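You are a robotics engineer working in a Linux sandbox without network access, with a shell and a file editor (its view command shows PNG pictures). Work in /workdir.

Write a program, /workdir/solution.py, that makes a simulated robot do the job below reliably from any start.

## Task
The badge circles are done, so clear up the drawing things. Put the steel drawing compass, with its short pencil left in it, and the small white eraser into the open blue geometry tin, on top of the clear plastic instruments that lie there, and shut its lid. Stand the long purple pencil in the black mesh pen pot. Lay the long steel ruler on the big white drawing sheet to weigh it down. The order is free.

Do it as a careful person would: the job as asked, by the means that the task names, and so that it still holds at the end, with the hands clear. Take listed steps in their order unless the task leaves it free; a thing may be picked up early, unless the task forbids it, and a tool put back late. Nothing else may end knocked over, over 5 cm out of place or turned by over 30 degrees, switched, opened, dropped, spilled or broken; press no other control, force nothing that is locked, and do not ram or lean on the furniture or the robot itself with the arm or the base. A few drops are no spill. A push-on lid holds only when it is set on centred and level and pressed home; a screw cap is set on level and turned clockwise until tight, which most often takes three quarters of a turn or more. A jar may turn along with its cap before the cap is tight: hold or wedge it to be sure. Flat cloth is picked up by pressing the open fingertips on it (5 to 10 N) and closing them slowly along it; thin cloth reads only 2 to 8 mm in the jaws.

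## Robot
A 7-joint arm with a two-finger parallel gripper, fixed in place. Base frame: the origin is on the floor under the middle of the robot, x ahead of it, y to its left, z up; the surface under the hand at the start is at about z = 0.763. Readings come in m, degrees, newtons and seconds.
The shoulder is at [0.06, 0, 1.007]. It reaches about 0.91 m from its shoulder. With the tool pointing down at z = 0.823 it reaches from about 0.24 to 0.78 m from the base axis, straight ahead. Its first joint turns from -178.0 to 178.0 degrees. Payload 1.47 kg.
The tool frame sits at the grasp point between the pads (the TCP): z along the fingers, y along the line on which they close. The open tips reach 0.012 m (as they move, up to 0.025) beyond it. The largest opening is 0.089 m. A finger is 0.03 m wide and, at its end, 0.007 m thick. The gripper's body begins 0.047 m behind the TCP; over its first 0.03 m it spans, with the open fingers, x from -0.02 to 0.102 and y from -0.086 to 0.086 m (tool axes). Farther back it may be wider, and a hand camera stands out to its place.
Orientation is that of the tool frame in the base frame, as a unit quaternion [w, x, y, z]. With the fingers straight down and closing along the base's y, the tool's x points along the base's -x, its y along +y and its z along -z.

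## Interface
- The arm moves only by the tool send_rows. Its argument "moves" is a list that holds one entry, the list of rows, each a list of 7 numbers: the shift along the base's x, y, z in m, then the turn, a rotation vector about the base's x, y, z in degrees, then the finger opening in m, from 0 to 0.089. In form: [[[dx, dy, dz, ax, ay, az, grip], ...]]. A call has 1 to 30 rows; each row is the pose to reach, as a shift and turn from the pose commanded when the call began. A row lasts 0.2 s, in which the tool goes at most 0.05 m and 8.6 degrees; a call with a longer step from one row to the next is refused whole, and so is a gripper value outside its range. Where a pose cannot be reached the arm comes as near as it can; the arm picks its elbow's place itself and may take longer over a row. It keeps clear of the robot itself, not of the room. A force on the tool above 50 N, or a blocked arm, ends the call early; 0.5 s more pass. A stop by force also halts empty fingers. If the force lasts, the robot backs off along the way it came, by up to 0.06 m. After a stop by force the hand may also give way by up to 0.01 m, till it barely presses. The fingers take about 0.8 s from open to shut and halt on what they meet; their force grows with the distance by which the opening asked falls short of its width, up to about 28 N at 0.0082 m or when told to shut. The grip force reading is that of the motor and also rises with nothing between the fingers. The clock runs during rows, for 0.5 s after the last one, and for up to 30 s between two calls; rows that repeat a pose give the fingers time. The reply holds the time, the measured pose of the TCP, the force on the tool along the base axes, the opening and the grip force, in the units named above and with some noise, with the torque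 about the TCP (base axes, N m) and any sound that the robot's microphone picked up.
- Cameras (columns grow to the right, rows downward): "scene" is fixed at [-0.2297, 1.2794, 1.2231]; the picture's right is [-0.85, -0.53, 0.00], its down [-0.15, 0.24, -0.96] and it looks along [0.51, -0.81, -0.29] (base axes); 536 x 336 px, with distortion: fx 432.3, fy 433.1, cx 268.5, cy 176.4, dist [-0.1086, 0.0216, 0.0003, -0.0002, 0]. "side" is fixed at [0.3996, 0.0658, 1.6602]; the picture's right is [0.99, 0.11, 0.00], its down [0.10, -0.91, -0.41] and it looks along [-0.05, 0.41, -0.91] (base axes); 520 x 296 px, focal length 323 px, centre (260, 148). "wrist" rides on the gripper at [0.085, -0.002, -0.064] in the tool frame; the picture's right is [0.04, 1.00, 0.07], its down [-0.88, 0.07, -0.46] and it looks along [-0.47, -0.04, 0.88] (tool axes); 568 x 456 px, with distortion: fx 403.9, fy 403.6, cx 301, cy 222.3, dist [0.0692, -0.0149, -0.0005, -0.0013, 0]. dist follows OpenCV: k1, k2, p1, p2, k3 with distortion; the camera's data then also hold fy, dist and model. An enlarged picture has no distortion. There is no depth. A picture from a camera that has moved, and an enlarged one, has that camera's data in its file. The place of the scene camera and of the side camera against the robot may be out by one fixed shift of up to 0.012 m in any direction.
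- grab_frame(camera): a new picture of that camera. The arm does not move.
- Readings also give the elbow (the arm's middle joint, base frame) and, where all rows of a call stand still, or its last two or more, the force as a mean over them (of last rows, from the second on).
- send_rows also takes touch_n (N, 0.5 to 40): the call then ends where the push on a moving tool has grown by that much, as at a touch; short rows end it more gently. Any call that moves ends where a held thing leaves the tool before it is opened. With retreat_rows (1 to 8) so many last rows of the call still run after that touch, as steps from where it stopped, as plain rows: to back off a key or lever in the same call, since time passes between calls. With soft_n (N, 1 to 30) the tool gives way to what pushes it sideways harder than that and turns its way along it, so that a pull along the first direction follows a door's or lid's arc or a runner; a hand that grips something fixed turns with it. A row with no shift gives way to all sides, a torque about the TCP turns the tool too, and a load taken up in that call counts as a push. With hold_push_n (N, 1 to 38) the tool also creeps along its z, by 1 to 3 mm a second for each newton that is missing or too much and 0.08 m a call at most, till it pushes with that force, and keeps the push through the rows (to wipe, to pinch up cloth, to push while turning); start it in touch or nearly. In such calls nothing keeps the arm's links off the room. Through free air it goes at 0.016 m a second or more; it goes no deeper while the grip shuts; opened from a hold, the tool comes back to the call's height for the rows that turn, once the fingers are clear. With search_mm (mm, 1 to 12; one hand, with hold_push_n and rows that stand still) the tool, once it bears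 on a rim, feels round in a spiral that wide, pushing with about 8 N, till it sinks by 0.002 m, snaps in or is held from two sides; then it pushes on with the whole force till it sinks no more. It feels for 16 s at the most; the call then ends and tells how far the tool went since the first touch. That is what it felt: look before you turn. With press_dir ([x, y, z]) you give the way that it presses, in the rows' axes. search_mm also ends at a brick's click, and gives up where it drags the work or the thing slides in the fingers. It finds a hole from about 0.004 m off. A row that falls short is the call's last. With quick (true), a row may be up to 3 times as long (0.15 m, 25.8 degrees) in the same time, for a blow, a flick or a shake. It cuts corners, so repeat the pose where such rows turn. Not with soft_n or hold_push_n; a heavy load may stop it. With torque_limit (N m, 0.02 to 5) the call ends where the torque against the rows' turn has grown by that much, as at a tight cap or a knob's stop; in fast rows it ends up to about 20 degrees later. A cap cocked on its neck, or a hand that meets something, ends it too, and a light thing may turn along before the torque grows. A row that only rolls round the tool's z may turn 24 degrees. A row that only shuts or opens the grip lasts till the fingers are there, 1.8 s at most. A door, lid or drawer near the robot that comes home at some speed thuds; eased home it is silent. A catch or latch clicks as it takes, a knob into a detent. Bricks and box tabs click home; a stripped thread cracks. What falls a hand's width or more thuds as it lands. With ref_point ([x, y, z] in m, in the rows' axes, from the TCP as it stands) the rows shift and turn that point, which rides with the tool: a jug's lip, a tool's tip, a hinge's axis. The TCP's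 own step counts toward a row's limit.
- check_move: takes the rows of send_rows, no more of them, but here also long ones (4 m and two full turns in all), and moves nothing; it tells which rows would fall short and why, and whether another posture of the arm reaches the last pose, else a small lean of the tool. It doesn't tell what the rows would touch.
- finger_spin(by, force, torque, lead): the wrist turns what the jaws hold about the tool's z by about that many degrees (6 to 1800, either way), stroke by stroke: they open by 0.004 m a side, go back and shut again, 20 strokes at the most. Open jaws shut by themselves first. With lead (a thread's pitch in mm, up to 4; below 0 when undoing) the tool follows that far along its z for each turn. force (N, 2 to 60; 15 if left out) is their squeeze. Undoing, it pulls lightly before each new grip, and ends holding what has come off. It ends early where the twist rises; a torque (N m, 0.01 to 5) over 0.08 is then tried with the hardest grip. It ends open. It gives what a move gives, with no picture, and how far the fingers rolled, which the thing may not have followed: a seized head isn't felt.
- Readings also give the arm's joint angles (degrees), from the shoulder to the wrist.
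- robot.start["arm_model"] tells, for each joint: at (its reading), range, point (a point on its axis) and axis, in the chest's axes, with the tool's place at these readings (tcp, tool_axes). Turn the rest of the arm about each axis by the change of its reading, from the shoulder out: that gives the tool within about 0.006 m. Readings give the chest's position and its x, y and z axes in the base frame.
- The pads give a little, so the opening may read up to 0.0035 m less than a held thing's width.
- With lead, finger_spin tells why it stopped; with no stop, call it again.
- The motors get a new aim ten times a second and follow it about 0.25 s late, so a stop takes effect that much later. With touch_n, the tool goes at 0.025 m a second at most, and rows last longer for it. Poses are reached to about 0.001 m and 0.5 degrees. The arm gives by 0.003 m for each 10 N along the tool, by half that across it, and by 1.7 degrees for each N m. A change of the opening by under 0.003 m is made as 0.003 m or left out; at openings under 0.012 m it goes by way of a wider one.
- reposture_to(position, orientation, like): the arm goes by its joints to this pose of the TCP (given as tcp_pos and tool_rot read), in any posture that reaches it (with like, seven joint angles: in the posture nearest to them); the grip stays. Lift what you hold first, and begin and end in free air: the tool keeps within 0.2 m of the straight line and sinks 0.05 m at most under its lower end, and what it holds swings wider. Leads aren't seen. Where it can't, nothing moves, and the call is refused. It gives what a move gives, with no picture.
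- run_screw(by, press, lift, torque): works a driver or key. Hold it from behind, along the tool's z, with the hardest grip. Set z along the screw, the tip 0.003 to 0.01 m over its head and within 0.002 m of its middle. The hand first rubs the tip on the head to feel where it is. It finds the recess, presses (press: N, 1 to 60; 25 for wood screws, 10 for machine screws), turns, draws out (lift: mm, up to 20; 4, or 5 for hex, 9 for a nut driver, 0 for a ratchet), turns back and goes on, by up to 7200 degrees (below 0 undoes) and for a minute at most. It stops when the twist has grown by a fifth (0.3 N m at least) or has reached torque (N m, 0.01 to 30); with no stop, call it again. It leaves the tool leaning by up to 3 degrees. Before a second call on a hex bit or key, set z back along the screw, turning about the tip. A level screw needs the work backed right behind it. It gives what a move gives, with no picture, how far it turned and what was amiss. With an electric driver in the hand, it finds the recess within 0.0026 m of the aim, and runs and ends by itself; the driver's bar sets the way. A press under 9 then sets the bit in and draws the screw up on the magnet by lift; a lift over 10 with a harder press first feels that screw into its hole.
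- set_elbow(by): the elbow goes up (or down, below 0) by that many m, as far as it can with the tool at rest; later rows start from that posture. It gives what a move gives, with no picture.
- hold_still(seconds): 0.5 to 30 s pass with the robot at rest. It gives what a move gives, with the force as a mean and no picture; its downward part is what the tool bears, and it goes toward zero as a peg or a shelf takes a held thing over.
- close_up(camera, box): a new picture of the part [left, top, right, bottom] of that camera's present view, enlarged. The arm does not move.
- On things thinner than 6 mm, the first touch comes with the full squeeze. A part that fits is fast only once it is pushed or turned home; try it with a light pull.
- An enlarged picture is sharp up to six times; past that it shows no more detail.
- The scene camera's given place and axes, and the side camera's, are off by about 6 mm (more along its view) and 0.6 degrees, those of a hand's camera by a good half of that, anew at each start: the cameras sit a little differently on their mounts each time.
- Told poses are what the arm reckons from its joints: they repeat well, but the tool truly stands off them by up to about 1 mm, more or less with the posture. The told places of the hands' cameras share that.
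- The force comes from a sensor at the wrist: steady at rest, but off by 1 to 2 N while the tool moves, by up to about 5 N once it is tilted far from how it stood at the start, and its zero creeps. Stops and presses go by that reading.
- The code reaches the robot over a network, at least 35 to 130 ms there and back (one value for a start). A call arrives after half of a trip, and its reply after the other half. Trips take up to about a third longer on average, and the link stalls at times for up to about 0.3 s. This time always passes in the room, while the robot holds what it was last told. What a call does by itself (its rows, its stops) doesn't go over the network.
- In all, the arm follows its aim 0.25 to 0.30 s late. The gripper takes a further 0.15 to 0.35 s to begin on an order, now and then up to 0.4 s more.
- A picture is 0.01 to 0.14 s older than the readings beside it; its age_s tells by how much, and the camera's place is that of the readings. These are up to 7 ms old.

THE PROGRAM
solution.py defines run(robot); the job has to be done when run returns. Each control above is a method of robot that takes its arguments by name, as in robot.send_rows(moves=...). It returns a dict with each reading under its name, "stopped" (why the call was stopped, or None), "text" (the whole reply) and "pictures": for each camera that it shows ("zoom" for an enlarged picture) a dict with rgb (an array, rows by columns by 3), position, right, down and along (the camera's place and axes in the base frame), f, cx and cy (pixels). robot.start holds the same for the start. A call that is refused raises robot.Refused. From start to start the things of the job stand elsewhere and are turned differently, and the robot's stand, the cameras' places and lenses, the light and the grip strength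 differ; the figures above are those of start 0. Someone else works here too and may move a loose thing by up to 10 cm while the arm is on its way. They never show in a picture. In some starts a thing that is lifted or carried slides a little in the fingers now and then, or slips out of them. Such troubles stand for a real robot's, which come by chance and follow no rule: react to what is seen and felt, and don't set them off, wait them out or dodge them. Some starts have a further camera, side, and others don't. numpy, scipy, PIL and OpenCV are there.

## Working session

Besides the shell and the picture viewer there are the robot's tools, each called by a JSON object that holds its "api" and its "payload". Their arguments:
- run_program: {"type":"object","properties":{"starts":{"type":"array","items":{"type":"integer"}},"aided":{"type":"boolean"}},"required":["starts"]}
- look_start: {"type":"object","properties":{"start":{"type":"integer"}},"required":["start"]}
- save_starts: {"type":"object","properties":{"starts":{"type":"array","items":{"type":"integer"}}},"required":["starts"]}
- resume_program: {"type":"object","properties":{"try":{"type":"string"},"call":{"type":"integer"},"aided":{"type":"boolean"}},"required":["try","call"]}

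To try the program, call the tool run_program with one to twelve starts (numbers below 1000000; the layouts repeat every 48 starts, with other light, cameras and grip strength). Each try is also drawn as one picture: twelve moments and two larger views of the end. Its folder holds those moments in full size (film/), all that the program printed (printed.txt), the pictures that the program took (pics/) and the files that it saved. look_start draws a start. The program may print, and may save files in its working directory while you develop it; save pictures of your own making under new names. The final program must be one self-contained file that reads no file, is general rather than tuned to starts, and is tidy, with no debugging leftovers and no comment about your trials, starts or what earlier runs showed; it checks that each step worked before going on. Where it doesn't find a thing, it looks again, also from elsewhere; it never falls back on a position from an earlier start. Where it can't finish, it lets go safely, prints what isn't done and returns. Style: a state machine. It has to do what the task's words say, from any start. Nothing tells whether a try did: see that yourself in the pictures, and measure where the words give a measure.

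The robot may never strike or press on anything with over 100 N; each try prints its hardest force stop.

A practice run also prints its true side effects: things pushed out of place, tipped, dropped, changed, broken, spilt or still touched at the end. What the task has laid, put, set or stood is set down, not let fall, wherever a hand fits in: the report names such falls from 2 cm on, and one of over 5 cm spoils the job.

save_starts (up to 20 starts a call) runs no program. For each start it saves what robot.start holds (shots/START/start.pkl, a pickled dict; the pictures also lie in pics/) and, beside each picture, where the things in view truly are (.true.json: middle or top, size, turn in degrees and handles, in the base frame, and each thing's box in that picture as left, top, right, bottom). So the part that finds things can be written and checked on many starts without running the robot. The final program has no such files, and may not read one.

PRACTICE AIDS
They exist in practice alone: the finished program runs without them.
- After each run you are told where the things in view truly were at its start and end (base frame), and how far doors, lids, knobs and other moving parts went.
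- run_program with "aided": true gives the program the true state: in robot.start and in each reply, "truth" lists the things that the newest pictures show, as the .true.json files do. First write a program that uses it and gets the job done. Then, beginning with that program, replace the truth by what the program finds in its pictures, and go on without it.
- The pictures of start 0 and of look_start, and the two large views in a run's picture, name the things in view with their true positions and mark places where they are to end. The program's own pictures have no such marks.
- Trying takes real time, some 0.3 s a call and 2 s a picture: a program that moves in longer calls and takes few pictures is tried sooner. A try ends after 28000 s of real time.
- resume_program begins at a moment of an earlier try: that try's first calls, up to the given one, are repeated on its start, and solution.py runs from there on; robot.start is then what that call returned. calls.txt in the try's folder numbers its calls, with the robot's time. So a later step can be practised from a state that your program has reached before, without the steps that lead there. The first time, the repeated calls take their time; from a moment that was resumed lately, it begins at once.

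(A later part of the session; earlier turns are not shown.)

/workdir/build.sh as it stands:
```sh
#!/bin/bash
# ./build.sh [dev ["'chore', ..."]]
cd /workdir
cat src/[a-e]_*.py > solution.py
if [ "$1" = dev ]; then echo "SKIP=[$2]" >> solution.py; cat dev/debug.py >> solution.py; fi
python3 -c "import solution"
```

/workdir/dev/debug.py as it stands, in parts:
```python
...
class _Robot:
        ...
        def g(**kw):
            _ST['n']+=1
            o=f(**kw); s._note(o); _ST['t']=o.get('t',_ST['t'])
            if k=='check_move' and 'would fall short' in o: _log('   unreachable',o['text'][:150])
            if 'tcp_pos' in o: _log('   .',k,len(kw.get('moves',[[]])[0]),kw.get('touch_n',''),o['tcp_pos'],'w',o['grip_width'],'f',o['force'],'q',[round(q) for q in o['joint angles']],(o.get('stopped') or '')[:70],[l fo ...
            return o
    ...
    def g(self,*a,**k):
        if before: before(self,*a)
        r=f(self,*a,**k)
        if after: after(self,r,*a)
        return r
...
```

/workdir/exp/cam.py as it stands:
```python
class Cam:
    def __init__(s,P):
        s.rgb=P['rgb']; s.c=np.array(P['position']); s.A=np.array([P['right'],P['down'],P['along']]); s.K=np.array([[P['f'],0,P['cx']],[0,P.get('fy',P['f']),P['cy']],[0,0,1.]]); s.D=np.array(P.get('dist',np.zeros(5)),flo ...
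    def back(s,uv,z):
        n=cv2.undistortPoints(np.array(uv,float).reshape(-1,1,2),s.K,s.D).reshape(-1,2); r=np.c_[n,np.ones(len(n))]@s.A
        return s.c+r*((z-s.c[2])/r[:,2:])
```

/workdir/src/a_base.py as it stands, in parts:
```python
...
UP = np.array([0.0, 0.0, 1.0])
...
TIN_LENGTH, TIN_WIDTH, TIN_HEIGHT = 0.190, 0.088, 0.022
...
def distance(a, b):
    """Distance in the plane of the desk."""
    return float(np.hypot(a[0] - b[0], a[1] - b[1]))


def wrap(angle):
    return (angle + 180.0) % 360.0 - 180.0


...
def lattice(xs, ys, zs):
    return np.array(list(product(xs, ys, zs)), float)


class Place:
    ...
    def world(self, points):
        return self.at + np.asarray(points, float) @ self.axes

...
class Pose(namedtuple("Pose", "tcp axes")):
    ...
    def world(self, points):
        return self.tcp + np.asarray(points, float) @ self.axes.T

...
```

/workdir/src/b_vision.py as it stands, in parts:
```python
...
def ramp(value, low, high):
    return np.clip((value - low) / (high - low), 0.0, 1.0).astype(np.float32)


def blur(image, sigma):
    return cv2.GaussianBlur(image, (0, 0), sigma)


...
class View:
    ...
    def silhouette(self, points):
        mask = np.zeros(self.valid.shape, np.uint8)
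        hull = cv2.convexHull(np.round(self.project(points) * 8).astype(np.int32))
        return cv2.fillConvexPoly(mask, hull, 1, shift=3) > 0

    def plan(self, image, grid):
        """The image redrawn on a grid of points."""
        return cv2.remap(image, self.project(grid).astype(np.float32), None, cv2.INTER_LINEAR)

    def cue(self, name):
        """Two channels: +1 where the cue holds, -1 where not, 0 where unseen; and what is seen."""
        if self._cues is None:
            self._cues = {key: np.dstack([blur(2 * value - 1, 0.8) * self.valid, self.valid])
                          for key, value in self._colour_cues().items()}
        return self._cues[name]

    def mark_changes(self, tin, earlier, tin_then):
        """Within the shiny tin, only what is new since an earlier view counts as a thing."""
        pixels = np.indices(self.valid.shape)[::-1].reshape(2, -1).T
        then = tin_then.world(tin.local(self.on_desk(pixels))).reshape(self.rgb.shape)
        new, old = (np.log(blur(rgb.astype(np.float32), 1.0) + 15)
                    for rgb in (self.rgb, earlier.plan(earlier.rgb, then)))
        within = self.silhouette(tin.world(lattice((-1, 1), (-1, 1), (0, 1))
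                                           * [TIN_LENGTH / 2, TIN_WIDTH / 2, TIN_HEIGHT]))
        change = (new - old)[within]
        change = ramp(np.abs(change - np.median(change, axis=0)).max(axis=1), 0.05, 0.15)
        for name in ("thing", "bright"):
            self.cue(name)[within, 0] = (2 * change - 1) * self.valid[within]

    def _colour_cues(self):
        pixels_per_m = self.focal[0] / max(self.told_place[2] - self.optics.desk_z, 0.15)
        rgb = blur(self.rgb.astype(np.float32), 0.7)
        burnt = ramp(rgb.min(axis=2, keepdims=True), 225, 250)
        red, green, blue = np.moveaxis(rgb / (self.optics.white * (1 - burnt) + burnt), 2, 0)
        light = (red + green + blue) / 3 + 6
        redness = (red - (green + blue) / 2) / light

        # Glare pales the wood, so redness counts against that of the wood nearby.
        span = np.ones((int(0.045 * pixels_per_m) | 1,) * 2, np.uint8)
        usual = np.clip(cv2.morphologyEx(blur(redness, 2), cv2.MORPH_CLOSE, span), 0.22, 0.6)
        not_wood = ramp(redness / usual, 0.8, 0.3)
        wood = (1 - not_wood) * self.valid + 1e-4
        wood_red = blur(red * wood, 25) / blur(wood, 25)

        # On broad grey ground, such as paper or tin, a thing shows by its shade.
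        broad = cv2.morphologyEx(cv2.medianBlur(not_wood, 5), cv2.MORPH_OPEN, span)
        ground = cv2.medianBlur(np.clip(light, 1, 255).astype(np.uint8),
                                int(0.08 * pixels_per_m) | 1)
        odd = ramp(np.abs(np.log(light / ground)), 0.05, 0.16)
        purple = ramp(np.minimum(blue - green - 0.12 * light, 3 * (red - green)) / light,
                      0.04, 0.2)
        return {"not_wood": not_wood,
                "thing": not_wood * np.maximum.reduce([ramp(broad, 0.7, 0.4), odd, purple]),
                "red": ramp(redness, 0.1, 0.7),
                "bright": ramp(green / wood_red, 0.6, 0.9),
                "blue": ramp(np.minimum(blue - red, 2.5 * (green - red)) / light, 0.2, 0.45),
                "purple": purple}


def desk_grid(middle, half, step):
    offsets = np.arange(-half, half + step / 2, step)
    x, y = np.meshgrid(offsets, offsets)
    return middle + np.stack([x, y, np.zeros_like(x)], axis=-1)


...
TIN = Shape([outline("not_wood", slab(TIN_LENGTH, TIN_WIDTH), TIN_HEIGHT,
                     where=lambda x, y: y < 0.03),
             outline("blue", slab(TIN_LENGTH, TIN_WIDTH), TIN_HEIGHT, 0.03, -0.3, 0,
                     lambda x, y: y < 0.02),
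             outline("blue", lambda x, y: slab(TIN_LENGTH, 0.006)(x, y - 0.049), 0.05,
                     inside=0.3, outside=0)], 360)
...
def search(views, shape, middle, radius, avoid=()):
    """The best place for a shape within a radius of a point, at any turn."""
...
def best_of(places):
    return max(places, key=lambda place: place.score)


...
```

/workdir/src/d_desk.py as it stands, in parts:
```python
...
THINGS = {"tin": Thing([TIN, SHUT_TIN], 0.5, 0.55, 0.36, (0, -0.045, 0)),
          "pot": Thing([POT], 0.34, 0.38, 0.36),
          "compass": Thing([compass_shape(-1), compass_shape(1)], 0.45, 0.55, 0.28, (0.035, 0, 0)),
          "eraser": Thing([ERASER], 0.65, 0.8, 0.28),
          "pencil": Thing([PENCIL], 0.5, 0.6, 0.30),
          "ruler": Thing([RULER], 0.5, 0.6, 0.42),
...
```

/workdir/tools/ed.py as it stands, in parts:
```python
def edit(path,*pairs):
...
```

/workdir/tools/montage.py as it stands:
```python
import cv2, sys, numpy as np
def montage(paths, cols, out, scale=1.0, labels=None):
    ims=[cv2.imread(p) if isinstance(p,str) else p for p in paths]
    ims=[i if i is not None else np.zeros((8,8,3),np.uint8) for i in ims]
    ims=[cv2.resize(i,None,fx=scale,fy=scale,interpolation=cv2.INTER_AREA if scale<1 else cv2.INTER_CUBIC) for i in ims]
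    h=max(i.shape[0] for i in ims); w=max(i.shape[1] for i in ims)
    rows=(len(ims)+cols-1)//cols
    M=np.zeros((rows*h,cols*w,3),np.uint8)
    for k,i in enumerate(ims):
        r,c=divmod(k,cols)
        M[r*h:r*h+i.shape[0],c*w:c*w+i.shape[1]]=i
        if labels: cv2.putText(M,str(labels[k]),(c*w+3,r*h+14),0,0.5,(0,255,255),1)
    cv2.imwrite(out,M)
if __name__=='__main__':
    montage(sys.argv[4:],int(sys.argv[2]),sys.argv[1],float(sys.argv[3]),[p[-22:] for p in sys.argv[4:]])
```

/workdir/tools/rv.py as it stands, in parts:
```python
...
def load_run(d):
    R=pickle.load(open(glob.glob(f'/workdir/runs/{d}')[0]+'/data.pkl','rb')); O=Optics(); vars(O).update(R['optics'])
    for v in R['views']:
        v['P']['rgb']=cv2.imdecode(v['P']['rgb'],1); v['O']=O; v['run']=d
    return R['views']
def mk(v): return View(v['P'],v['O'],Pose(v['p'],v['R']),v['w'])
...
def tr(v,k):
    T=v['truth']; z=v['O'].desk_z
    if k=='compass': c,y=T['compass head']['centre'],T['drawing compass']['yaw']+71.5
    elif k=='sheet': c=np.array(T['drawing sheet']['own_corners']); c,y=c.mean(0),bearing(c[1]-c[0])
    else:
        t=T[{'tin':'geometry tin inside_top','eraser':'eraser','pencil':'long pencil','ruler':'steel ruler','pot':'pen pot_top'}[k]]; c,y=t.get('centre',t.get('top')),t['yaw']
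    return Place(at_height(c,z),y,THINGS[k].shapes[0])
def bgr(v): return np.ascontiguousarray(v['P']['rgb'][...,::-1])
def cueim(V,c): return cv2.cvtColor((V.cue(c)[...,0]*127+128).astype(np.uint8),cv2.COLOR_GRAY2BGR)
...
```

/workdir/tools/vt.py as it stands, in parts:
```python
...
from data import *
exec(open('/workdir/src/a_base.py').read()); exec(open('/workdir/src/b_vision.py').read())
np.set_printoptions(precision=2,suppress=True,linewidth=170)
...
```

```bash
cd /workdir && cat src/e_job.py; cat dev/debug.py
```

```text
# ------------------------------------------------------------- state machine

HOVER = 0.036           # height from which the hand goes straight down
TRIES = 6               # setbacks after which a chore is given up
LID_WIDE = 112          # the lid is leaned back this far to make room for the hand

GOALS = {"compass": "the compass is not in the tin",
         "eraser": "the eraser is not in the tin",
         "lid": "the tin's lid is not shut",
         "ruler": "the ruler is not on the drawing sheet",
         "pencil": "the long pencil is not in the pen pot"}

Grasp = namedtuple("Grasp", "pose width")
# With the tool in the pose rest, the held thing would lie at place.
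Held = namedtuple("Held", "place rest width")


def pinch(point, yaw, pitch, width):
    """A grasp whose fingertips stand on the desk on both sides of a point."""
    heel = point - heading(yaw) * np.interp(pitch, (0, 24), (FINGER_HALF_WIDTH, 0.006))
    return Grasp(pose_with((-FINGER_HALF_WIDTH, 0, tip_reach(width + 0.016)), heel,
                           tool(yaw, pitch)), width)


def outward_first(yaws, point):
    """The yaws, beginning with those that leave the wrist least twisted over a point."""
    return sorted(yaws, key=lambda yaw: abs(wrap(yaw - azimuth(point))))


class Job:
    """The state machine: each state is a method that returns the next state."""

    def __init__(self, robot):
        self.robot, self.arm = robot, Arm(robot)
        self.desk = Desk(self.arm)
        self.done, self.setbacks = set(), Counter()
        self.chore = self.held = None
        self.eraser_end = -1    # the end of the tin that the compass leaves free
        self.tin_before = {}    # for a chore: a view of the tin without its thing, and the tin's place
        self.scoop, self.slides_made = None, 0

    def run(self):
        state = self.choose
        while state:
            try:
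                state = state()
            except (Setback, self.robot.Refused) as trouble:
                print(f"{self.chore}: {trouble}")
                self.setbacks[self.chore] += 1
                state = self.recover if self.setbacks[self.chore] < TRIES + 3 else None
        for chore, complaint in GOALS.items():
            if chore not in self.done:
                print(f"Not done: {complaint}.")

    def choose(self):
        for self.chore, state in (("survey", self.survey), ("compass", self.make_room),
                                  ("eraser", self.make_room), ("lid", self.shut_lid),
                                  ("ruler", self.size_up_ruler), ("pencil", self.pick_pencil)):
            if self.chore in self.done or self.setbacks[self.chore] >= TRIES:
                continue
            needs = {"survey": set(), "lid": {"compass", "eraser"}}.get(self.chore, {"survey"})
            if needs <= self.done:
                return state
        return self.withdraw

    def tick_off(self):
        self.done.add(self.chore)
        return self.choose

    def survey(self):
        self.desk.survey()
        return self.tick_off

    def withdraw(self):
        self.arm.rise(max(0.0, self.desk.z + 0.28 - self.arm.pose.tcp[2]), step=0.03)

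    def recover(self):
        """Frees the hand and gets it off the desk, so that the chore can begin anew."""
        if self.held and self.arm.opening < self.held.width / 2:
            self.desk.places[self.chore] = Place(self.arm.pose.tcp, 0.0)
            self.forget_load()
        self.arm.rise(np.clip(self.desk.z + 0.10 - self.arm.pose.tcp[2], 0.0, 0.05))
        return self.set_aside if self.held else self.choose

    def set_aside(self):
        place, spot = self.held.place, self.desk.bare_spot()
        rest = self.held.rest.carried(place, Place(spot, place.yaw + azimuth(spot)
                                                   - azimuth(place.at)))
        self.desk.travel(rest.raised(HOVER))
        self.arm.feel_down(HOVER + 0.01, 2.5, step=0.0015)
        self.let_go(0.06, 0.003)
        self.arm.rise(0.05)
        return self.choose

    # Steps that several chores share.

    def take(self, place, grasps):
        """Picks a thing up with one of the grasps that are free and in reach."""
        arm, desk = self.arm, self.desk
        usable = (grasp for grasp in grasps if desk.is_clear([grasp.pose], grasp.width + 0.016)
                  and arm.reaches(grasp.pose.raised(HOVER + 0.005), grasp.pose))
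        grasp = next(usable, None)
        if grasp is None:
            raise Setback("the hand cannot get at it")
        arm.grip = grasp.width + 0.016
        desk.travel(grasp.pose.raised(HOVER))
        if not desk.heights(place.body(), 0).any():
            desk.confirm(self.chore)
        self.touch_down(grasp.pose, 0.007, 3)
        if grasp.width > 0.01:
            arm.rise(tip_reach(grasp.width) - tip_reach(arm.opening) + 0.001)
        arm.set_grip(0)
        if arm.stopped or abs(arm.opening - grasp.width) > 0.004:
            arm.set_grip(grasp.width + 0.016)
            raise Setback("the fingers missed it")
        self.hold(place, arm.pose, arm.pose.local(place.body()[::20]))
        arm.move(arm.pose.raised(HOVER), step=0.01)

    def hold(self, place, rest, points):
        self.held, self.desk.load = Held(place, rest, self.arm.opening), points

    def check_hold(self):
        if self.arm.opening < self.held.width / 2:
            raise Setback("it slipped from the fingers")

    def forget_load(self):
        self.held, self.desk.load = None, np.empty((0, 3))

    def touch_down(self, pose, slack, force):
        """Lowers the tool until it touches, which has to be within slack of the pose."""
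        self.arm.move(pose.raised(slack), step=0.004, touch_n=force + 2)
        if not self.arm.feel_down(2 * slack, force):
            raise Setback(f"no touch where one was due {self.arm.stopped}")

    def let_go(self, opening, rise):
        """Opens the fingers a little above what they would rub on."""
        self.arm.rise(rise)
        self.arm.set_grip(opening)
        self.forget_load()

    # The tin.

    def lid_pose(self, tin, point, edge):
        """Upright fingers whose front (+1) or back (-1) edge has its tip at a point."""
        return pose_with((edge * FINGER_HALF_WIDTH, 0, tip_reach(self.arm.grip)), point,
                         tool(tin.yaw - 90))

    def make_room(self):
        """Leans the lid well back, so that the hand fits over the tin."""
        tin = self.desk.locate("tin")
        if self.desk.lid < 60:
            raise Setback("the tin is not open")
        if self.desk.lid < LID_WIDE - 6:
            self.arm.grip = 0.04
            start, end = (self.lid_pose(tin, lid_point(tin, angle, TIN_WIDTH, proud) - UP * 0.015, -1)
                          for angle, proud in ((self.desk.lid, -0.028), (LID_WIDE, -0.007)))
            self.desk.travel(start.raised(0.05))
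            self.arm.move(start, step=0.005, touch_n=5)
            self.arm.move(end, start, step=0.005)
            self.desk.locate("tin")
            if self.desk.lid < LID_WIDE - 9:
                raise Setback("the lid did not lean back")
        return self.look_in_tin

    def look_in_tin(self):
        """Sees whether the thing lies well in the tin, or else where it has to be picked up."""
        desk, tin = self.desk, self.desk.places["tin"]
        pick = self.pick_compass if self.chore == "compass" else self.pick_eraser
        desk.view.mark_changes(tin, *self.tin_before.setdefault(self.chore, (desk.view, tin)))
        place = desk.seek(self.chore, tin.at, 0.1)
        x, y, _ = tin.local(place.body()).T
        outside = slab(TIN_LENGTH, TIN_WIDTH)(x, y) > 0
        if place.score < 0.35 or outside.mean() > 0.8:
            desk.locate(self.chore)
            return pick
        desk.places[self.chore] = place
        if outside.any():
            return pick
        if self.chore == "compass":
            self.eraser_end = -np.sign(x.min() + x.max())
        elif np.sum(slab(0.036, 0.016)(*place.local(desk.places["compass"].body()).T[:2]) < 0) > 20:
            return pick
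        return self.tick_off

    def pick_compass(self):
        compass = self.desk.places["compass"]
        head = compass.world([-0.002, 0, 0])
        self.take(compass, [pinch(head, yaw, pitch, 0.017) for pitch in (0, 8, 16, 24)
                            for yaw in outward_first((compass.yaw, compass.yaw + 180), head)])
        return self.lay_in_tin

    def pick_eraser(self):
        eraser = self.desk.places["eraser"]
        self.take(eraser, [pinch(eraser.at, yaw, pitch, width) for pitch in (0, 8, 16, 24, 32, 40)
                           for turns, width in (((0, 180), 0.019), ((90, 270), 0.039))
                           for yaw in outward_first(np.add(eraser.yaw, turns), eraser.at)[:1]])
        return self.lay_in_tin

    def berths(self, tin):
        """The places in the tin that the held thing may take."""
        if self.chore == "eraser":
            spot = tin.world([0.063 * self.eraser_end, -0.002, 0.003])
            return [Place(spot, tin.yaw + angle) for angle in (90, 270)]
        body = self.held.place.local(self.held.place.body())
        pivot = [-0.056, -(body[:, 1].min() + body[:, 1].max()) / 2, 0]
        middles = [Place(tin.world([0, -0.003, 0.003]), tin.yaw + angle) for angle in (180, 0)]
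        return [Place(middle.world(pivot), middle.yaw) for middle in middles]

    def lay_in_tin(self):
        arm, desk, tin = self.arm, self.desk, self.desk.places["tin"]
        poses = []
        for berth in self.berths(tin):
            pose = self.held.rest.carried(self.held.place, berth)
            if abs(pose.axes[:, 1] @ tin.across) > 0.7:
                pose = pose.turned(berth.at, tin.along, 6)     # knuckles away from the lid
            elif pose.axes[:, 0] @ tin.across < 0:
                pitch = np.degrees(np.arcsin(pose.axes[2, 0]))
                pose = pose.turned(berth.at, pose.axes[:, 1], -pitch)
            else:
                continue                                       # the camera would meet the lid
            poses.append(pose)
        poses.sort(key=lambda pose: -pose.axes[:, 0] @ heading(azimuth(tin.at)))
        for pose in poses:
            over = pose.raised(HOVER)
            before = over.shifted(-0.07 * tin.across)
            if arm.reaches(before, over, pose):
                break
        else:
            raise Setback("the hand cannot reach into the tin")
        desk.travel(before)
        arm.move(over, step=0.012)
        desk.confirm("tin")
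        self.check_hold()
        self.touch_down(pose, 0.014, 2.5)
        self.let_go(self.held.width + 0.009, 0.001)
        arm.move(arm.pose.raised(HOVER), before.raised(0.02), step=0.01)
        return self.make_room

    def shut_lid(self):
        """Pushes the lid down along its arc and presses it until the catch clicks."""
        arm, desk = self.arm, self.desk
        tin = desk.locate("tin")
        arm.grip = 0.02
        behind = self.lid_pose(tin, lid_point(tin, desk.lid + 4, 0.08, 0.018), 1)
        desk.travel(behind.raised(0.05))
        arm.move(behind, step=0.005, touch_n=5)
        arm.move(*(self.lid_pose(tin, lid_point(tin, angle, 0.078, 0.002), 1)
                   for angle in np.linspace(min(desk.lid, 85), 12, 8)), step=0.005, touch_n=10)
        for force in (20, 30, 40):
            arm.feel_down(0.03, force)
            if arm.heard_click:
                break
        clicked = arm.heard_click
        arm.rise(0.04)
        if desk.locate("tin").shape is not SHUT_TIN or not clicked:
            raise Setback("the catch did not take")
        return self.tick_off

    # The ruler.

    def size_up_ruler(self):
        self.desk.locate("sheet")
        ruler = self.desk.locate("ruler")
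        self.scoop = plan_scoop(self.desk, ruler)
        return self.pick_ruler if self.scoop else self.slide_ruler

    def slide_ruler(self):
        """Slides the ruler under the fingertips until one end juts over the desk's edge."""
        arm, desk, ruler = self.arm, self.desk, self.desk.places["ruler"]
        self.slides_made += 1
        if self.slides_made % 4 == 0:
            raise Setback("it does not come to lie where the hand can take it")
        desk.sweep(0.45, (92, 60, 28, -4))
        desk.look_at(ruler.at, 0.42)
        for effort, way in islice(slides(desk, ruler), 80):
            if plan_scoop(desk, way[-1], elbow_room=0.06):
                break
        else:
            raise Setback("there is no room to slide it over the edge")
        for yaw in outward_first(ruler.yaw + np.arange(0, 360, 45), ruler.at):
            poses = walk(pose_with((0, 0, tip_reach(0)), ruler.at, tool(yaw)), way, desk.edge.along)
            if desk.is_clear(poses, 0) and arm.reaches(*poses[::len(poses) // 12 + 1], poses[-1]):
                break
        else:
            raise Setback("the hand cannot lead it to the edge")
        arm.set_grip(0)
        desk.travel(poses[0].raised(HOVER))
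        desk.confirm("ruler")
        self.touch_down(poses[0], 0.007, 3)
        arm.rise(-0.005)
        arm.move(*walk(arm.pose, way, desk.edge.along), step=0.0075)
        arm.rise(0.04)
        desk.places["ruler"] = way[-1]
        return self.size_up_ruler

    def pick_ruler(self):
        arm, desk = self.arm, self.desk
        ruler, reach, side, (above, *approach, grip) = self.scoop
        arm.grip = SCOOP_OPENING
        desk.travel(above)
        desk.confirm("ruler")
        arm.move(*approach, step=0.02)
        arm.move(grip, step=0.005, touch_n=5)
        for opening in (0.03, 0.02, 0.012, 0):
            arm.set_grip(opening)
        if not 0.0004 < arm.opening < 0.004:
            arm.set_grip(SCOOP_OPENING)
            arm.move(*approach[::-1], above, step=0.01)
            raise Setback("the fingers missed it")
        spine = reach + np.linspace(-0.5, 0.5, 12) * RULER_LENGTH
        self.hold(ruler, face_grip(ruler, reach, side, 80, 0.03), lattice(spine, [0], [0.03]))
        arm.move(grip.raised(0.035), above, step=0.006)
        return self.lay_ruler

    def lay_ruler(self):
        """Sets the ruler's long edge down on the sheet and lets it sink flat."""
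        arm, desk, sheet = self.arm, self.desk, self.desk.places["sheet"]
        ruler, reach, side, _ = self.scoop
        for (angles, nearer), pitch in product((((33, 147, 213, 327), 0), ((0, 180), 0.05)),
                                               (80, 70, 60)):
            middle = sheet.at - heading(azimuth(sheet.at)) * nearer
            yaws = sorted(np.add(sheet.yaw, angles), key=lambda yaw: abs(wrap(yaw - ruler.yaw)))
            poses = (face_grip(Place(middle, yaw), reach, side, pitch, 0.03) for yaw in yaws)
            pose = next((pose for pose in poses if desk.is_clear([pose], 0.06)
                         and arm.reaches(pose.raised(0.06), pose)), None)
            if pose:
                break
        else:
            raise Setback("the hand cannot reach the sheet")
        desk.travel(pose.raised(HOVER))
        desk.confirm("sheet")
        self.check_hold()
        self.touch_down(pose, 0.016, 2.5)
        self.let_go(0.06, 0.021 * cos(pitch))
        arm.rise(0.05)
        desk.places["ruler"] = Place(middle, 0.0)
        return self.check_ruler

    def check_ruler(self):
        sheet = self.desk.locate("sheet")
        ruler = self.desk.seek("ruler", sheet.at, 0.12)
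        x, y, _ = sheet.local(ruler.body()).T
        if ruler.score < 0.25 or np.mean(slab(SHEET_LENGTH, SHEET_WIDTH)(x, y) < 0) < 0.7:
            raise Setback("it does not lie on the sheet")
        return self.tick_off

    # The pencil.

    def pick_pencil(self):
        """Takes the pencil near one end, with the tool slanting towards the other."""
        pencil = self.desk.locate("pencil")
        self.take(pencil, [pinch(pencil.at - heading(yaw) * 0.055, yaw, pitch, 0.0077)
                           for pitch in (14, 24)
                           for yaw in outward_first((pencil.yaw, pencil.yaw + 180), pencil.at)])
        return self.stand_pencil

    def stand_pencil(self):
        arm, desk, rest = self.arm, self.desk, self.held.rest
        pot = desk.locate("pot")
        held_yaw = bearing(rest.axes[:, 0])
        end = self.held.place.at + heading(held_yaw) * PENCIL_LENGTH / 2 + UP * 0.004
        upright = rest.turned(end, rest.axes[:, 1], -74)
        for swivel in (-110, 110, -90, 90, -130, 130, -70, 70):
            yaw = azimuth(pot.at) + swivel
            foot = pot.at + heading(yaw) * 0.012 + UP * 0.004
            over, inside = (upright.carried(Place(end, held_yaw), Place(point, yaw))
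                            for point in (pot.at + UP * (POT_HEIGHT + 0.03), foot))
            if arm.reaches(over, inside):
                break
        else:
            raise Setback("the hand cannot reach over the pot")
        desk.travel(over)
        self.check_hold()
        self.touch_down(inside, 0.022, 2)
        arm.move(arm.pose.raised(0.001).turned(foot, arm.pose.axes[:, 1], 8), step=0.004)
        self.let_go(0.04, 0.0)
        desk.pencil_stands = True
        arm.move(arm.pose.shifted(-0.06 * arm.pose.axes[:, 2]).raised(0.05), step=0.02)
        return self.check_pencil

    def check_pencil(self):
        """Looks for the pencil's purple in the pot's mouth."""
        desk = self.desk
        pot = desk.locate("pot")
        mouth = desk_grid(pot.at + UP * POT_HEIGHT, POT_RADIUS, 0.001)
        inside = np.linalg.norm((mouth - pot.at)[..., :2], axis=-1) < POT_RADIUS
        desk.places["pencil"] = pot
        if np.count_nonzero(mosaic([desk.view], "purple", mouth)[0][inside] > 0) < 40:
            desk.pencil_stands = False
            raise Setback("it does not stand in the pot")
        return self.tick_off


def run(robot):
    Job(robot).run()


# ===== development harness (not part of the solution) =====
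import pickle as _pk, time as _tm, functools as _ft
np.set_printoptions(precision=4, suppress=True, linewidth=200)
_LOG=open('log.txt','w'); _D=[]; _TR={}; _ST={'state':'', 'n':0, 't':0}
def _log(*a): print(f"[{_ST['n']} {_ST['t']:.0f}s]",*a,file=_LOG,flush=True)
class _Robot:
    def __init__(s,r): s._r=r; s.start=r.start; s.Refused=r.Refused; s._note(r.start)
    def _note(s,o):
        for t in o.get('truth',[]) or []: _TR[t['name']+('_top' if 'top' in t else '')]=t
    def __getattr__(s,k):
        f=getattr(s._r,k)
        def g(**kw):
            _ST['n']+=1
            o=f(**kw); s._note(o); _ST['t']=o.get('t',_ST['t'])
            if k=='check_move' and 'would fall short' in o: _log('   unreachable',o['text'][:150])
            if 'tcp_pos' in o: _log('   .',k,len(kw.get('moves',[[]])[0]),kw.get('touch_n',''),o['tcp_pos'],'w',o['grip_width'],'f',o['force'],'q',[round(q) for q in o['joint angles']],(o.get('stopped') or '')[:70],[l for l in o['text'].split('\n') if 'heard' in l] or '')
            return o
        return g
def _truth(k):
    T=_TR
    try:
        if k=='compass': return np.array(T['compass head']['centre']),T['drawing compass']['yaw']+71.5
        if k=='sheet': c=np.array(T['drawing sheet']['own_corners']); return c.mean(0),bearing(c[1]-c[0])
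        t=T[{'tin':'geometry tin inside_top','eraser':'eraser','pencil':'long pencil','ruler':'steel ruler','pot':'pen pot_top'}[k]]
        return np.array(t.get('centre',t.get('top'))),t['yaw']
    except KeyError: return np.zeros(3),0
def _err(k,p):
    c,y=_truth(k); per=(p.shape.period if p.shape else 0) or 1e-9
    return f"{k} at {p.at[:2]} yaw {p.yaw:.0f} err {distance(p.at,c)*1000:.1f}mm {(p.yaw-y+per/2)%per-per/2:.0f}d score {p.score:.2f} seen {p.seen:.2f}"
def _wrap(cls,name,after=None,before=None):
    f=getattr(cls,name)
    @_ft.wraps(f)
    def g(self,*a,**k):
        if before: before(self,*a)
        r=f(self,*a,**k)
        if after: after(self,r,*a)
        return r
    setattr(cls,name,g)
def _snap(arm,P):
    _D.append(dict(tag=_ST['state'],sub=_ST.get('sub'),n=_ST['n'],P=dict(P,rgb=cv2.imencode('.png',P['rgb'])[1]),p=arm.pose.tcp,R=arm.pose.axes,w=arm.opening,truth=dict(_TR),known={k:(p.at,p.yaw) for k,p in _ST['job'].desk.places.items()}))
_wrap(Arm,'picture',_snap)
_wrap(Desk,'seek',lambda s,r,k,*a:_log(' seek',_ST['state'],_err(k,r)))
_wrap(Desk,'spot_in_overview',lambda s,r,k,*a:_log(' overview',_err(k,r)))
_wrap(Desk,'locate',None,lambda s,k,*a:_ST.update(sub='locate '+k))
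_wrap(Desk,'note',lambda s,r,k,*a:k=='tin' and _log(' lid',s.lid,_TR.get('geometry tin lid',{}).get('now')))
_wrap(Desk,'survey',lambda s,r:_log(' survey z',round(s.z,4),_TR.get('drawing sheet',{}).get('top_z'),s.optics.shift*1000,np.degrees(s.optics.twist),s.optics.white,'edge',s.edge.at@s.edge.along,s.edge.yaw))
_conf=Desk.confirm
def _confirm(s,k,*a):
    _ST['sub']='confirm '+k
    try: return _conf(s,k,*a)
    finally: _ST['sub']=None; _log(' confirm',_err(k,fit([s.view],s.places[k])),'known off',round(distance(s.places[k].at,_truth(k)[0])*1000))
Desk.confirm=_confirm
for _n in [n for n in vars(Job) if n not in('__init__','run') and callable(getattr(Job,n)) and getattr(Job,n).__code__.co_argcount==1 and n not in ('forget_load','check_hold')]:
    _wrap(Job,_n,None,lambda s,_n=_n:(_ST.update(state=_n,sub=None),_log('STATE',_n,s.chore)))
def run(robot):
    t0=_tm.time(); job=_ST['job']=Job(_Robot(robot))
    import builtins
    globals()['print']=lambda *a,**k:(builtins.print(*a,**k) if k else (builtins.print(f"[{_ST['n']} {_ST['state']}]",*[str(x)[:130] for x in a]),_log('PRINT',*a)))
    job.done|=set(SKIP)
    try: job.run()
    finally:
        _pk.dump(dict(views=_D,optics=vars(job.desk.optics)),open('data.pkl','wb')); _log('END',job.done,dict(job.setbacks),'real',round(_tm.time()-t0),'cpu',round(_tm.process_time()))
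```

```bash
cd /workdir && cat tools/rv.py tools/ed.py; ls tmp tools runs | head -80; python3 tools/rv.py 014_start0 | head -70
```

```text
"""views of a dev run"""
import pickle,glob,sys,os
sys.path.insert(0,'/workdir/tools')
from montage import montage
for f in sorted(glob.glob('/workdir/src/[a-e]_*.py')): exec(open(f).read())
np.set_printoptions(precision=3,suppress=True,linewidth=190)
def load_run(d):
    R=pickle.load(open(glob.glob(f'/workdir/runs/{d}')[0]+'/data.pkl','rb')); O=Optics(); vars(O).update(R['optics'])
    for v in R['views']:
        v['P']['rgb']=cv2.imdecode(v['P']['rgb'],1); v['O']=O; v['run']=d
    return R['views']
def mk(v): return View(v['P'],v['O'],Pose(v['p'],v['R']),v['w'])
def runs(pat): return [os.path.basename(os.path.dirname(f)) for f in sorted(glob.glob(f'/workdir/runs/{pat}/data.pkl'))]
def tr(v,k):
    T=v['truth']; z=v['O'].desk_z
    if k=='compass': c,y=T['compass head']['centre'],T['drawing compass']['yaw']+71.5
    elif k=='sheet': c=np.array(T['drawing sheet']['own_corners']); c,y=c.mean(0),bearing(c[1]-c[0])
    else:
        t=T[{'tin':'geometry tin inside_top','eraser':'eraser','pencil':'long pencil','ruler':'steel ruler','pot':'pen pot_top'}[k]]; c,y=t.get('centre',t.get('top')),t['yaw']
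    return Place(at_height(c,z),y,THINGS[k].shapes[0])
def bgr(v): return np.ascontiguousarray(v['P']['rgb'][...,::-1])
def cueim(V,c): return cv2.cvtColor((V.cue(c)[...,0]*127+128).astype(np.uint8),cv2.COLOR_GRAY2BGR)
if __name__=='__main__':
    V=load_run(sys.argv[1])
    if len(sys.argv)==2: print([(v['n'],v['tag'],v['sub']) for v in V])
    else:
        ims=[];lab=[]
        for a in sys.argv[2:]:
            n,*c=a.split(':'); v=min(V,key=lambda v:abs(v['n']-int(n))); ims.append(cueim(mk(v),c[0]) if c else bgr(v)); lab.append(f"{v['n']} {v['tag']} {v['sub']}")
        montage(ims,min(3,len(ims)),'/workdir/tmp/m.png',0.85 if len(ims)>2 else 1,lab)
def edit(path,*pairs):
    s=open('/workdir/'+path).read()
    for p in pairs:
        if len(p)==2:
            assert s.count(p[0])==1,(s.count(p[0]),p[0]); s=s.replace(*p)
        else:
            assert s.count(p[0])==1,(s.count(p[0]),p[0]); a=s.index(p[0]); b=s.index(p[1],a+1) if p[1] else len(s); s=s[:a]+p[2]+s[b:]
    open('/workdir/'+path,'w').write(s)
runs:
003_start0
004_start0
005_start29
006_start29
007_start29
008_start29
009_start29
010_start10
011_start29
012_start1
012_start10
012_start3
012_start5
012_start7
012_start8
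013_start29
014_start0

tmp:
c10_01.png
c10_12.png
c10_13.png
c10_34.png
c1_01.png
c1_12.png
c1_13.png
c1_34.png
c3_01.png
c3_12.png
c3_13.png
c3_34.png
c5_01.png
c5_12.png
c5_13.png
c5_34.png
c7_01.png
c7_12.png
c7_13.png
c7_34.png
c8_01.png
c8_12.png
c8_13.png
c8_34.png
m.png
m2.png
m3.png
m7.png
side.png
t.py
wrist.png

tools:
cal1.py
data.py
ed.py
kin.py
layout.py
montage.py
pl.py
rv.py
summ.py
vt.py
[(4, 'survey', None), (7, 'survey', None), (11, 'survey', None), (14, 'survey', None), (17, 'survey', None), (20, 'survey', None), (27, 'make_room', 'locate tin'), (34, 'make_room', 'locate tin'), (37, 'pick_compass', 'locate compass'), (41, 'pick_compass', 'confirm compass'), (51, 'lay_in_tin', 'confirm tin'), (60, 'check_tin', 'locate tin'), (63, 'check_tin', 'locate tin'), (67, 'make_room', 'locate tin'), (70, 'pick_eraser', 'locate eraser'), (74, 'pick_eraser', 'confirm eraser'), (84, 'lay_in_tin', 'confirm tin'), (93, 'check_tin', 'locate tin'), (96, 'check_tin', 'locate tin'), (101, 'make_room', 'locate tin'), (104, 'pick_eraser', 'locate eraser'), (107, 'pick_eraser', 'locate eraser'), (110, 'pick_eraser', 'locate eraser'), (114, 'pick_eraser', 'locate eraser'), (117, 'pick_eraser', 'locate eraser'), (120, 'pick_eraser', 'locate eraser'), (124, 'pick_eraser', 'locate eraser'), (127, 'pick_eraser', 'locate eraser'), (130, 'pick_eraser', 'locate eraser'), (146, 'make_room', 'locate tin'), (149, 'pick_eraser', 'locate eraser'), (165, 'make_room', 'locate tin'), (168, 'pick_eraser', 'locate eraser'), (184, 'make_room', 'locate tin'), (187, 'pick_eraser', 'locate eraser'), (203, 'make_room', 'locate tin'), (206, 'pick_eraser', 'locate eraser'), (224, 'size_up_ruler', 'locate sheet'), (227, 'size_up_ruler', 'locate ruler'), (230, 'slide_ruler', None), (233, 'slide_ruler',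 None), (237, 'slide_ruler', None), (240, 'slide_ruler', None), (243, 'slide_ruler', None), (248, 'size_up_ruler', 'locate sheet'), (251, 'size_up_ruler', 'locate ruler'), (255, 'slide_ruler', None), (258, 'slide_ruler', None), (262, 'slide_ruler', None), (265, 'slide_ruler', None), (268, 'slide_ruler', None), (273, 'size_up_ruler', 'locate sheet'), (276, 'size_up_ruler', 'locate ruler'), (279, 'slide_ruler', None), (282, 'slide_ruler', None), (286, 'slide_ruler', None), (289, 'slide_ruler', None), (292, 'slide_ruler', None), (297, 'size_up_ruler', 'locate sheet'), (300, 'size_up_ruler', 'locate ruler'), (304, 'size_up_ruler', 'locate sheet'), (307, 'size_up_ruler', 'locate ruler'), (310, 'slide_ruler', None), (313, 'slide_ruler', None), (317, 'slide_ruler', None), (320, 'slide_ruler', None), (323, 'slide_ruler', None), (328, 'size_up_ruler', 'locate sheet'), (331, 'size_up_ruler', 'locate ruler'), (334, 'slide_ruler', None), (337, 'slide_ruler', None), (341, 'slide_ruler', None), (344, 'slide_ruler', None), (347, 'slide_ruler', None), (351, 'pick_pencil', 'locate pencil'), (355, 'pick_pencil', 'confirm pencil'), (364, 'pick_pencil', 'locate pencil'), (368, 'pick_pencil', 'confirm pencil'), (376, 'stand_pencil', 'locate pot'), (384, 'pick_pencil', 'locate pencil'), (387, 'pick_pencil', 'locate pencil'), (390, 'pick_pencil', 'locate pencil'), (394, 'pick_pencil', 'locate pencil'), (397, 'pick_pencil', 'locate pencil'), (400, 'pick_pencil', 'locate pencil'), (404, 'pick_pencil', 'locate pencil'), (407, 'pick_pencil', 'locate pencil'), (411, 'pick_pencil', 'confirm pencil'), (420, 'pick_pencil', 'locate pencil'), (424, 'pick_pencil', 'confirm pencil'), (433, 'pick_pencil', 'locate pencil'), (437, 'pick_pencil', 'confirm pencil'), (446, 'pick_pencil', 'locate pencil'), (450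, 'pick_pencil', 'confirm pencil')]
```

```bash
cd /workdir && cat tmp/t.py; python3 tools/rv.py 014_start0 34 67 101 51 84 41
```

```text
import json
exec(open('exp/lib0.py').read()); exec(open('exp/cam.py').read())
def C(p):
    P=json.load(open(p)); P['rgb']=None; return Cam(P)
print(C('shots/7/pics/000_side.json').back([[406,120],[322,128],[418,136],[355,68]],0.74))
print(C('shots/9/pics/000_side.json').back([[315,15],[268,87],[360,23],[187,13],[238,30]],0.74))
```

View /workdir/tmp/m.png

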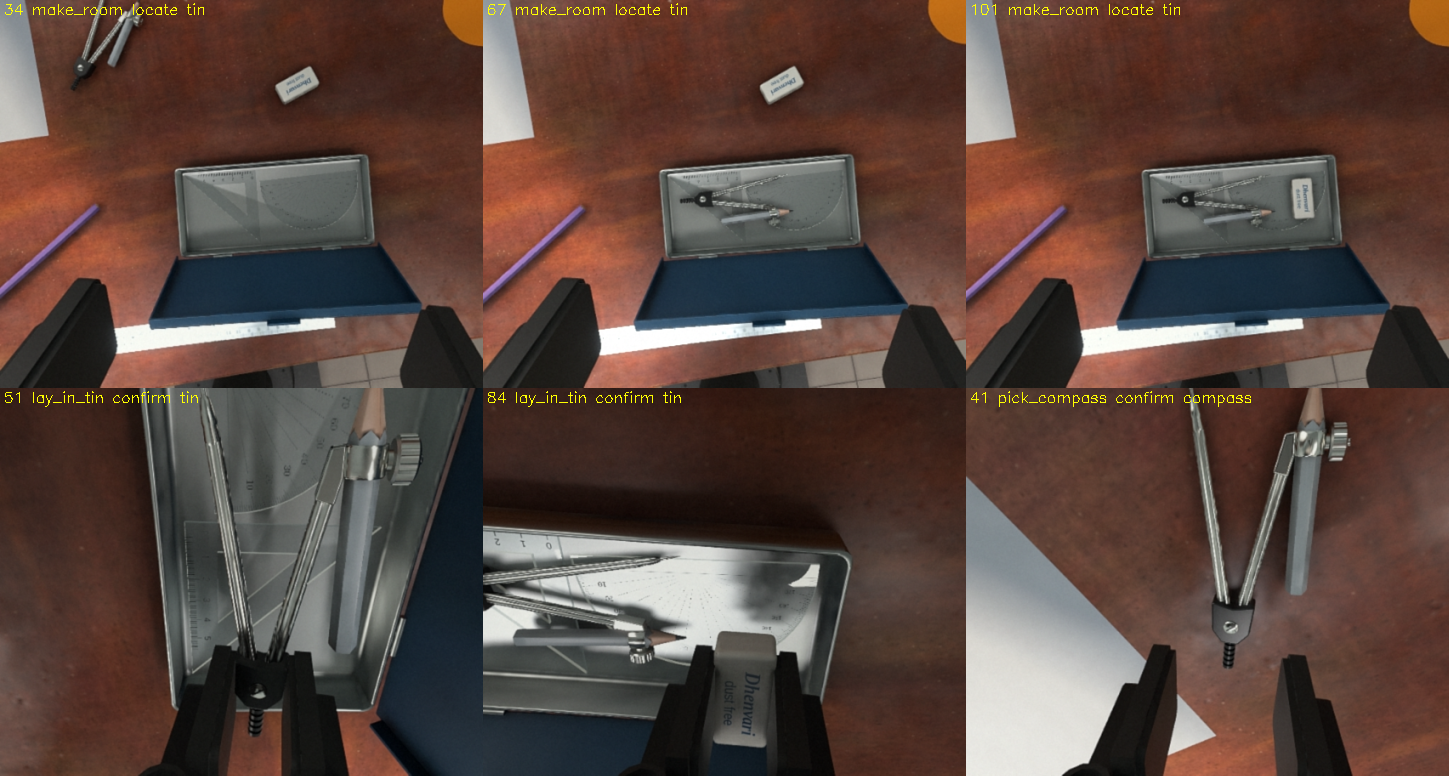

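```bash
cd /workdir && cat > tools/ch.py <<'EOF'
"""in-tin change cue offline: python3 tools/ch.py RUN before:after:name ..."""
import sys; sys.path.insert(0,'/workdir/tools')
from rv import *
V=load_run(sys.argv[1]); g=lambda n:min(V,key=lambda v:abs(v['n']-int(n)))
ims=[]
for a in sys.argv[2:]:
    b,c,k=a.split(':'); vb,vc=g(b),g(c); B,C=mk(vb),mk(vc)
    tb,tc=(best_of([search([X],TIN,tr(v,'tin').at,0.05)]) for X,v in((B,vb),(C,vc)))
    C.mark_changes(tc,B,tb)
    p=best_of(search([C],s,tc.at,0.1) for s in THINGS[k].shapes); t=tr(vc,k)
    print(a,f'score {p.score:.2f} err {distance(p.at,t.at)*1000:.1f} {wrap(p.yaw-t.yaw):.0f}')
    grid=tc.world(desk_grid(UP*0.006,0.11,0.0005))[100:340]
    ims+= [C.plan(bgr(vc),grid), C.plan(cueim(C,'thing'),grid)]
montage(ims,4 if len(ims)>4 else 2,'/workdir/tmp/m.png',0.8)
EOF
python3 - <<'EOF'
import sys; sys.path.insert(0,'tools')
from ed import edit
edit('src/b_vision.py',("        new, old = (np.log(blur(rgb","    def _colour_cues",'''        new, old = (np.log(blur(rgb.astype(np.float32), 0.8) + 15)
                    for rgb in (self.rgb, earlier.plan(earlier.rgb, then)))
        within = self.silhouette(tin.world(lattice((-1, 1), (-1, 1), (0, 1))
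                                           * [TIN_LENGTH / 2, TIN_WIDTH / 2, TIN_HEIGHT]))
        new -= np.median((new - old)[within], axis=0)
        lighter, darker = new - cv2.dilate(old, None), cv2.erode(old, None) - new
        change = np.maximum(ramp(lighter, 0.0, 0.08), ramp(darker, 0.15, 0.3)).max(axis=2)
        change = cv2.morphologyEx(change, cv2.MORPH_CLOSE, np.ones((3, 3), np.uint8))
        for name in ("thing", "bright"):
            self.cue(name)[within, 0] = ((2 * change - 1) * self.valid)[within]

'''))
EOF
python3 tools/ch.py 014_start0 34:67:compass 67:101:eraser 60:67:compass 60:67:eraser 27:67:compass 34:101:compass
```

```text
34:67:compass score 0.47 err 3.2 -1
67:101:eraser score 0.71 err 0.6 -178
60:67:compass score 0.27 err 31.0 -164
60:67:eraser score 0.26 err 184.9 -18
27:67:compass score 0.38 err 11.0 1
34:101:compass score 0.47 err 2.8 -2
```

View /workdir/tmp/m.png

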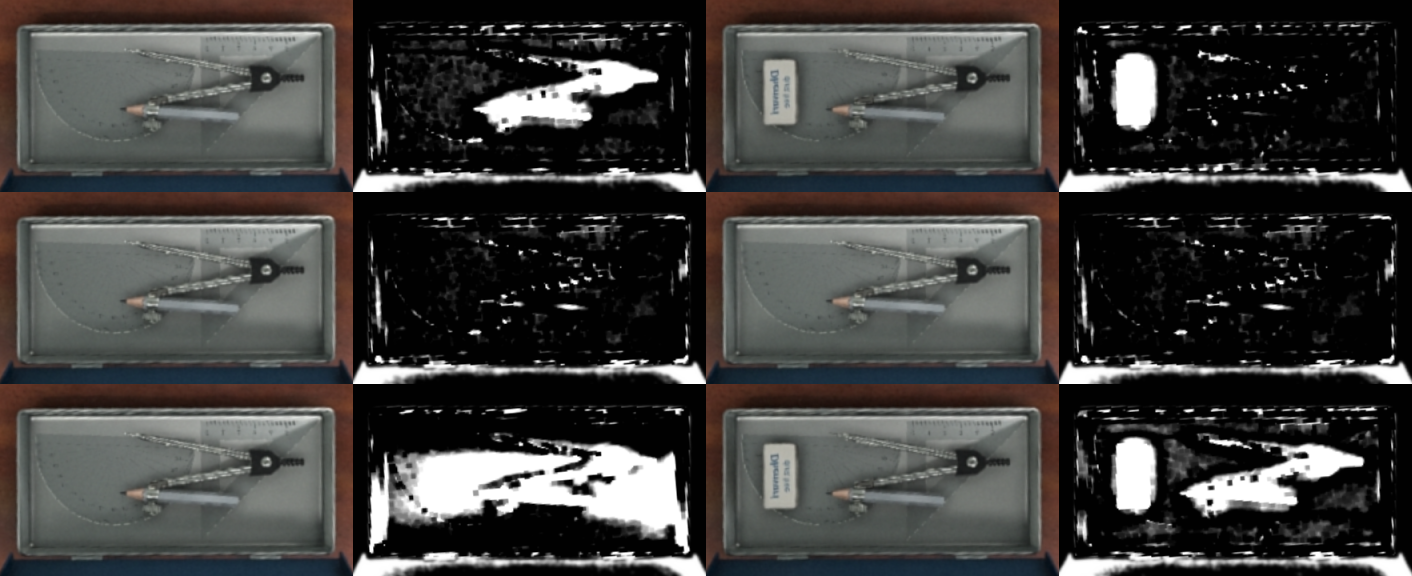

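```bash
cd /workdir && python3 - <<'EOF'
import sys; sys.path.insert(0,'tools')
from ed import edit
edit('src/b_vision.py',("        new -= np.median((new - old)[within], axis=0)\n","""        shading = cv2.medianBlur(np.clip(128 + 100 * (new - old), 0, 255).astype(np.uint8), 51)
        new -= (shading - 127.5) / 100
"""),("ramp(lighter, 0.0, 0.08), ramp(darker, 0.15, 0.3)","ramp(lighter, 0.01, 0.09), ramp(darker, 0.18, 0.35)"))
EOF
python3 tools/ch.py 014_start0 34:67:compass 67:101:eraser 60:67:compass 60:67:eraser 27:67:compass 34:101:compass; ./build.sh dev
```

```text
34:67:compass score 0.53 err 2.1 -0
67:101:eraser score 0.80 err 1.1 -179
60:67:compass score 0.27 err 31.2 -164
60:67:eraser score 0.26 err 184.9 -18
27:67:compass score 0.48 err 1.0 -0
34:101:compass score 0.55 err 2.0 -1
```

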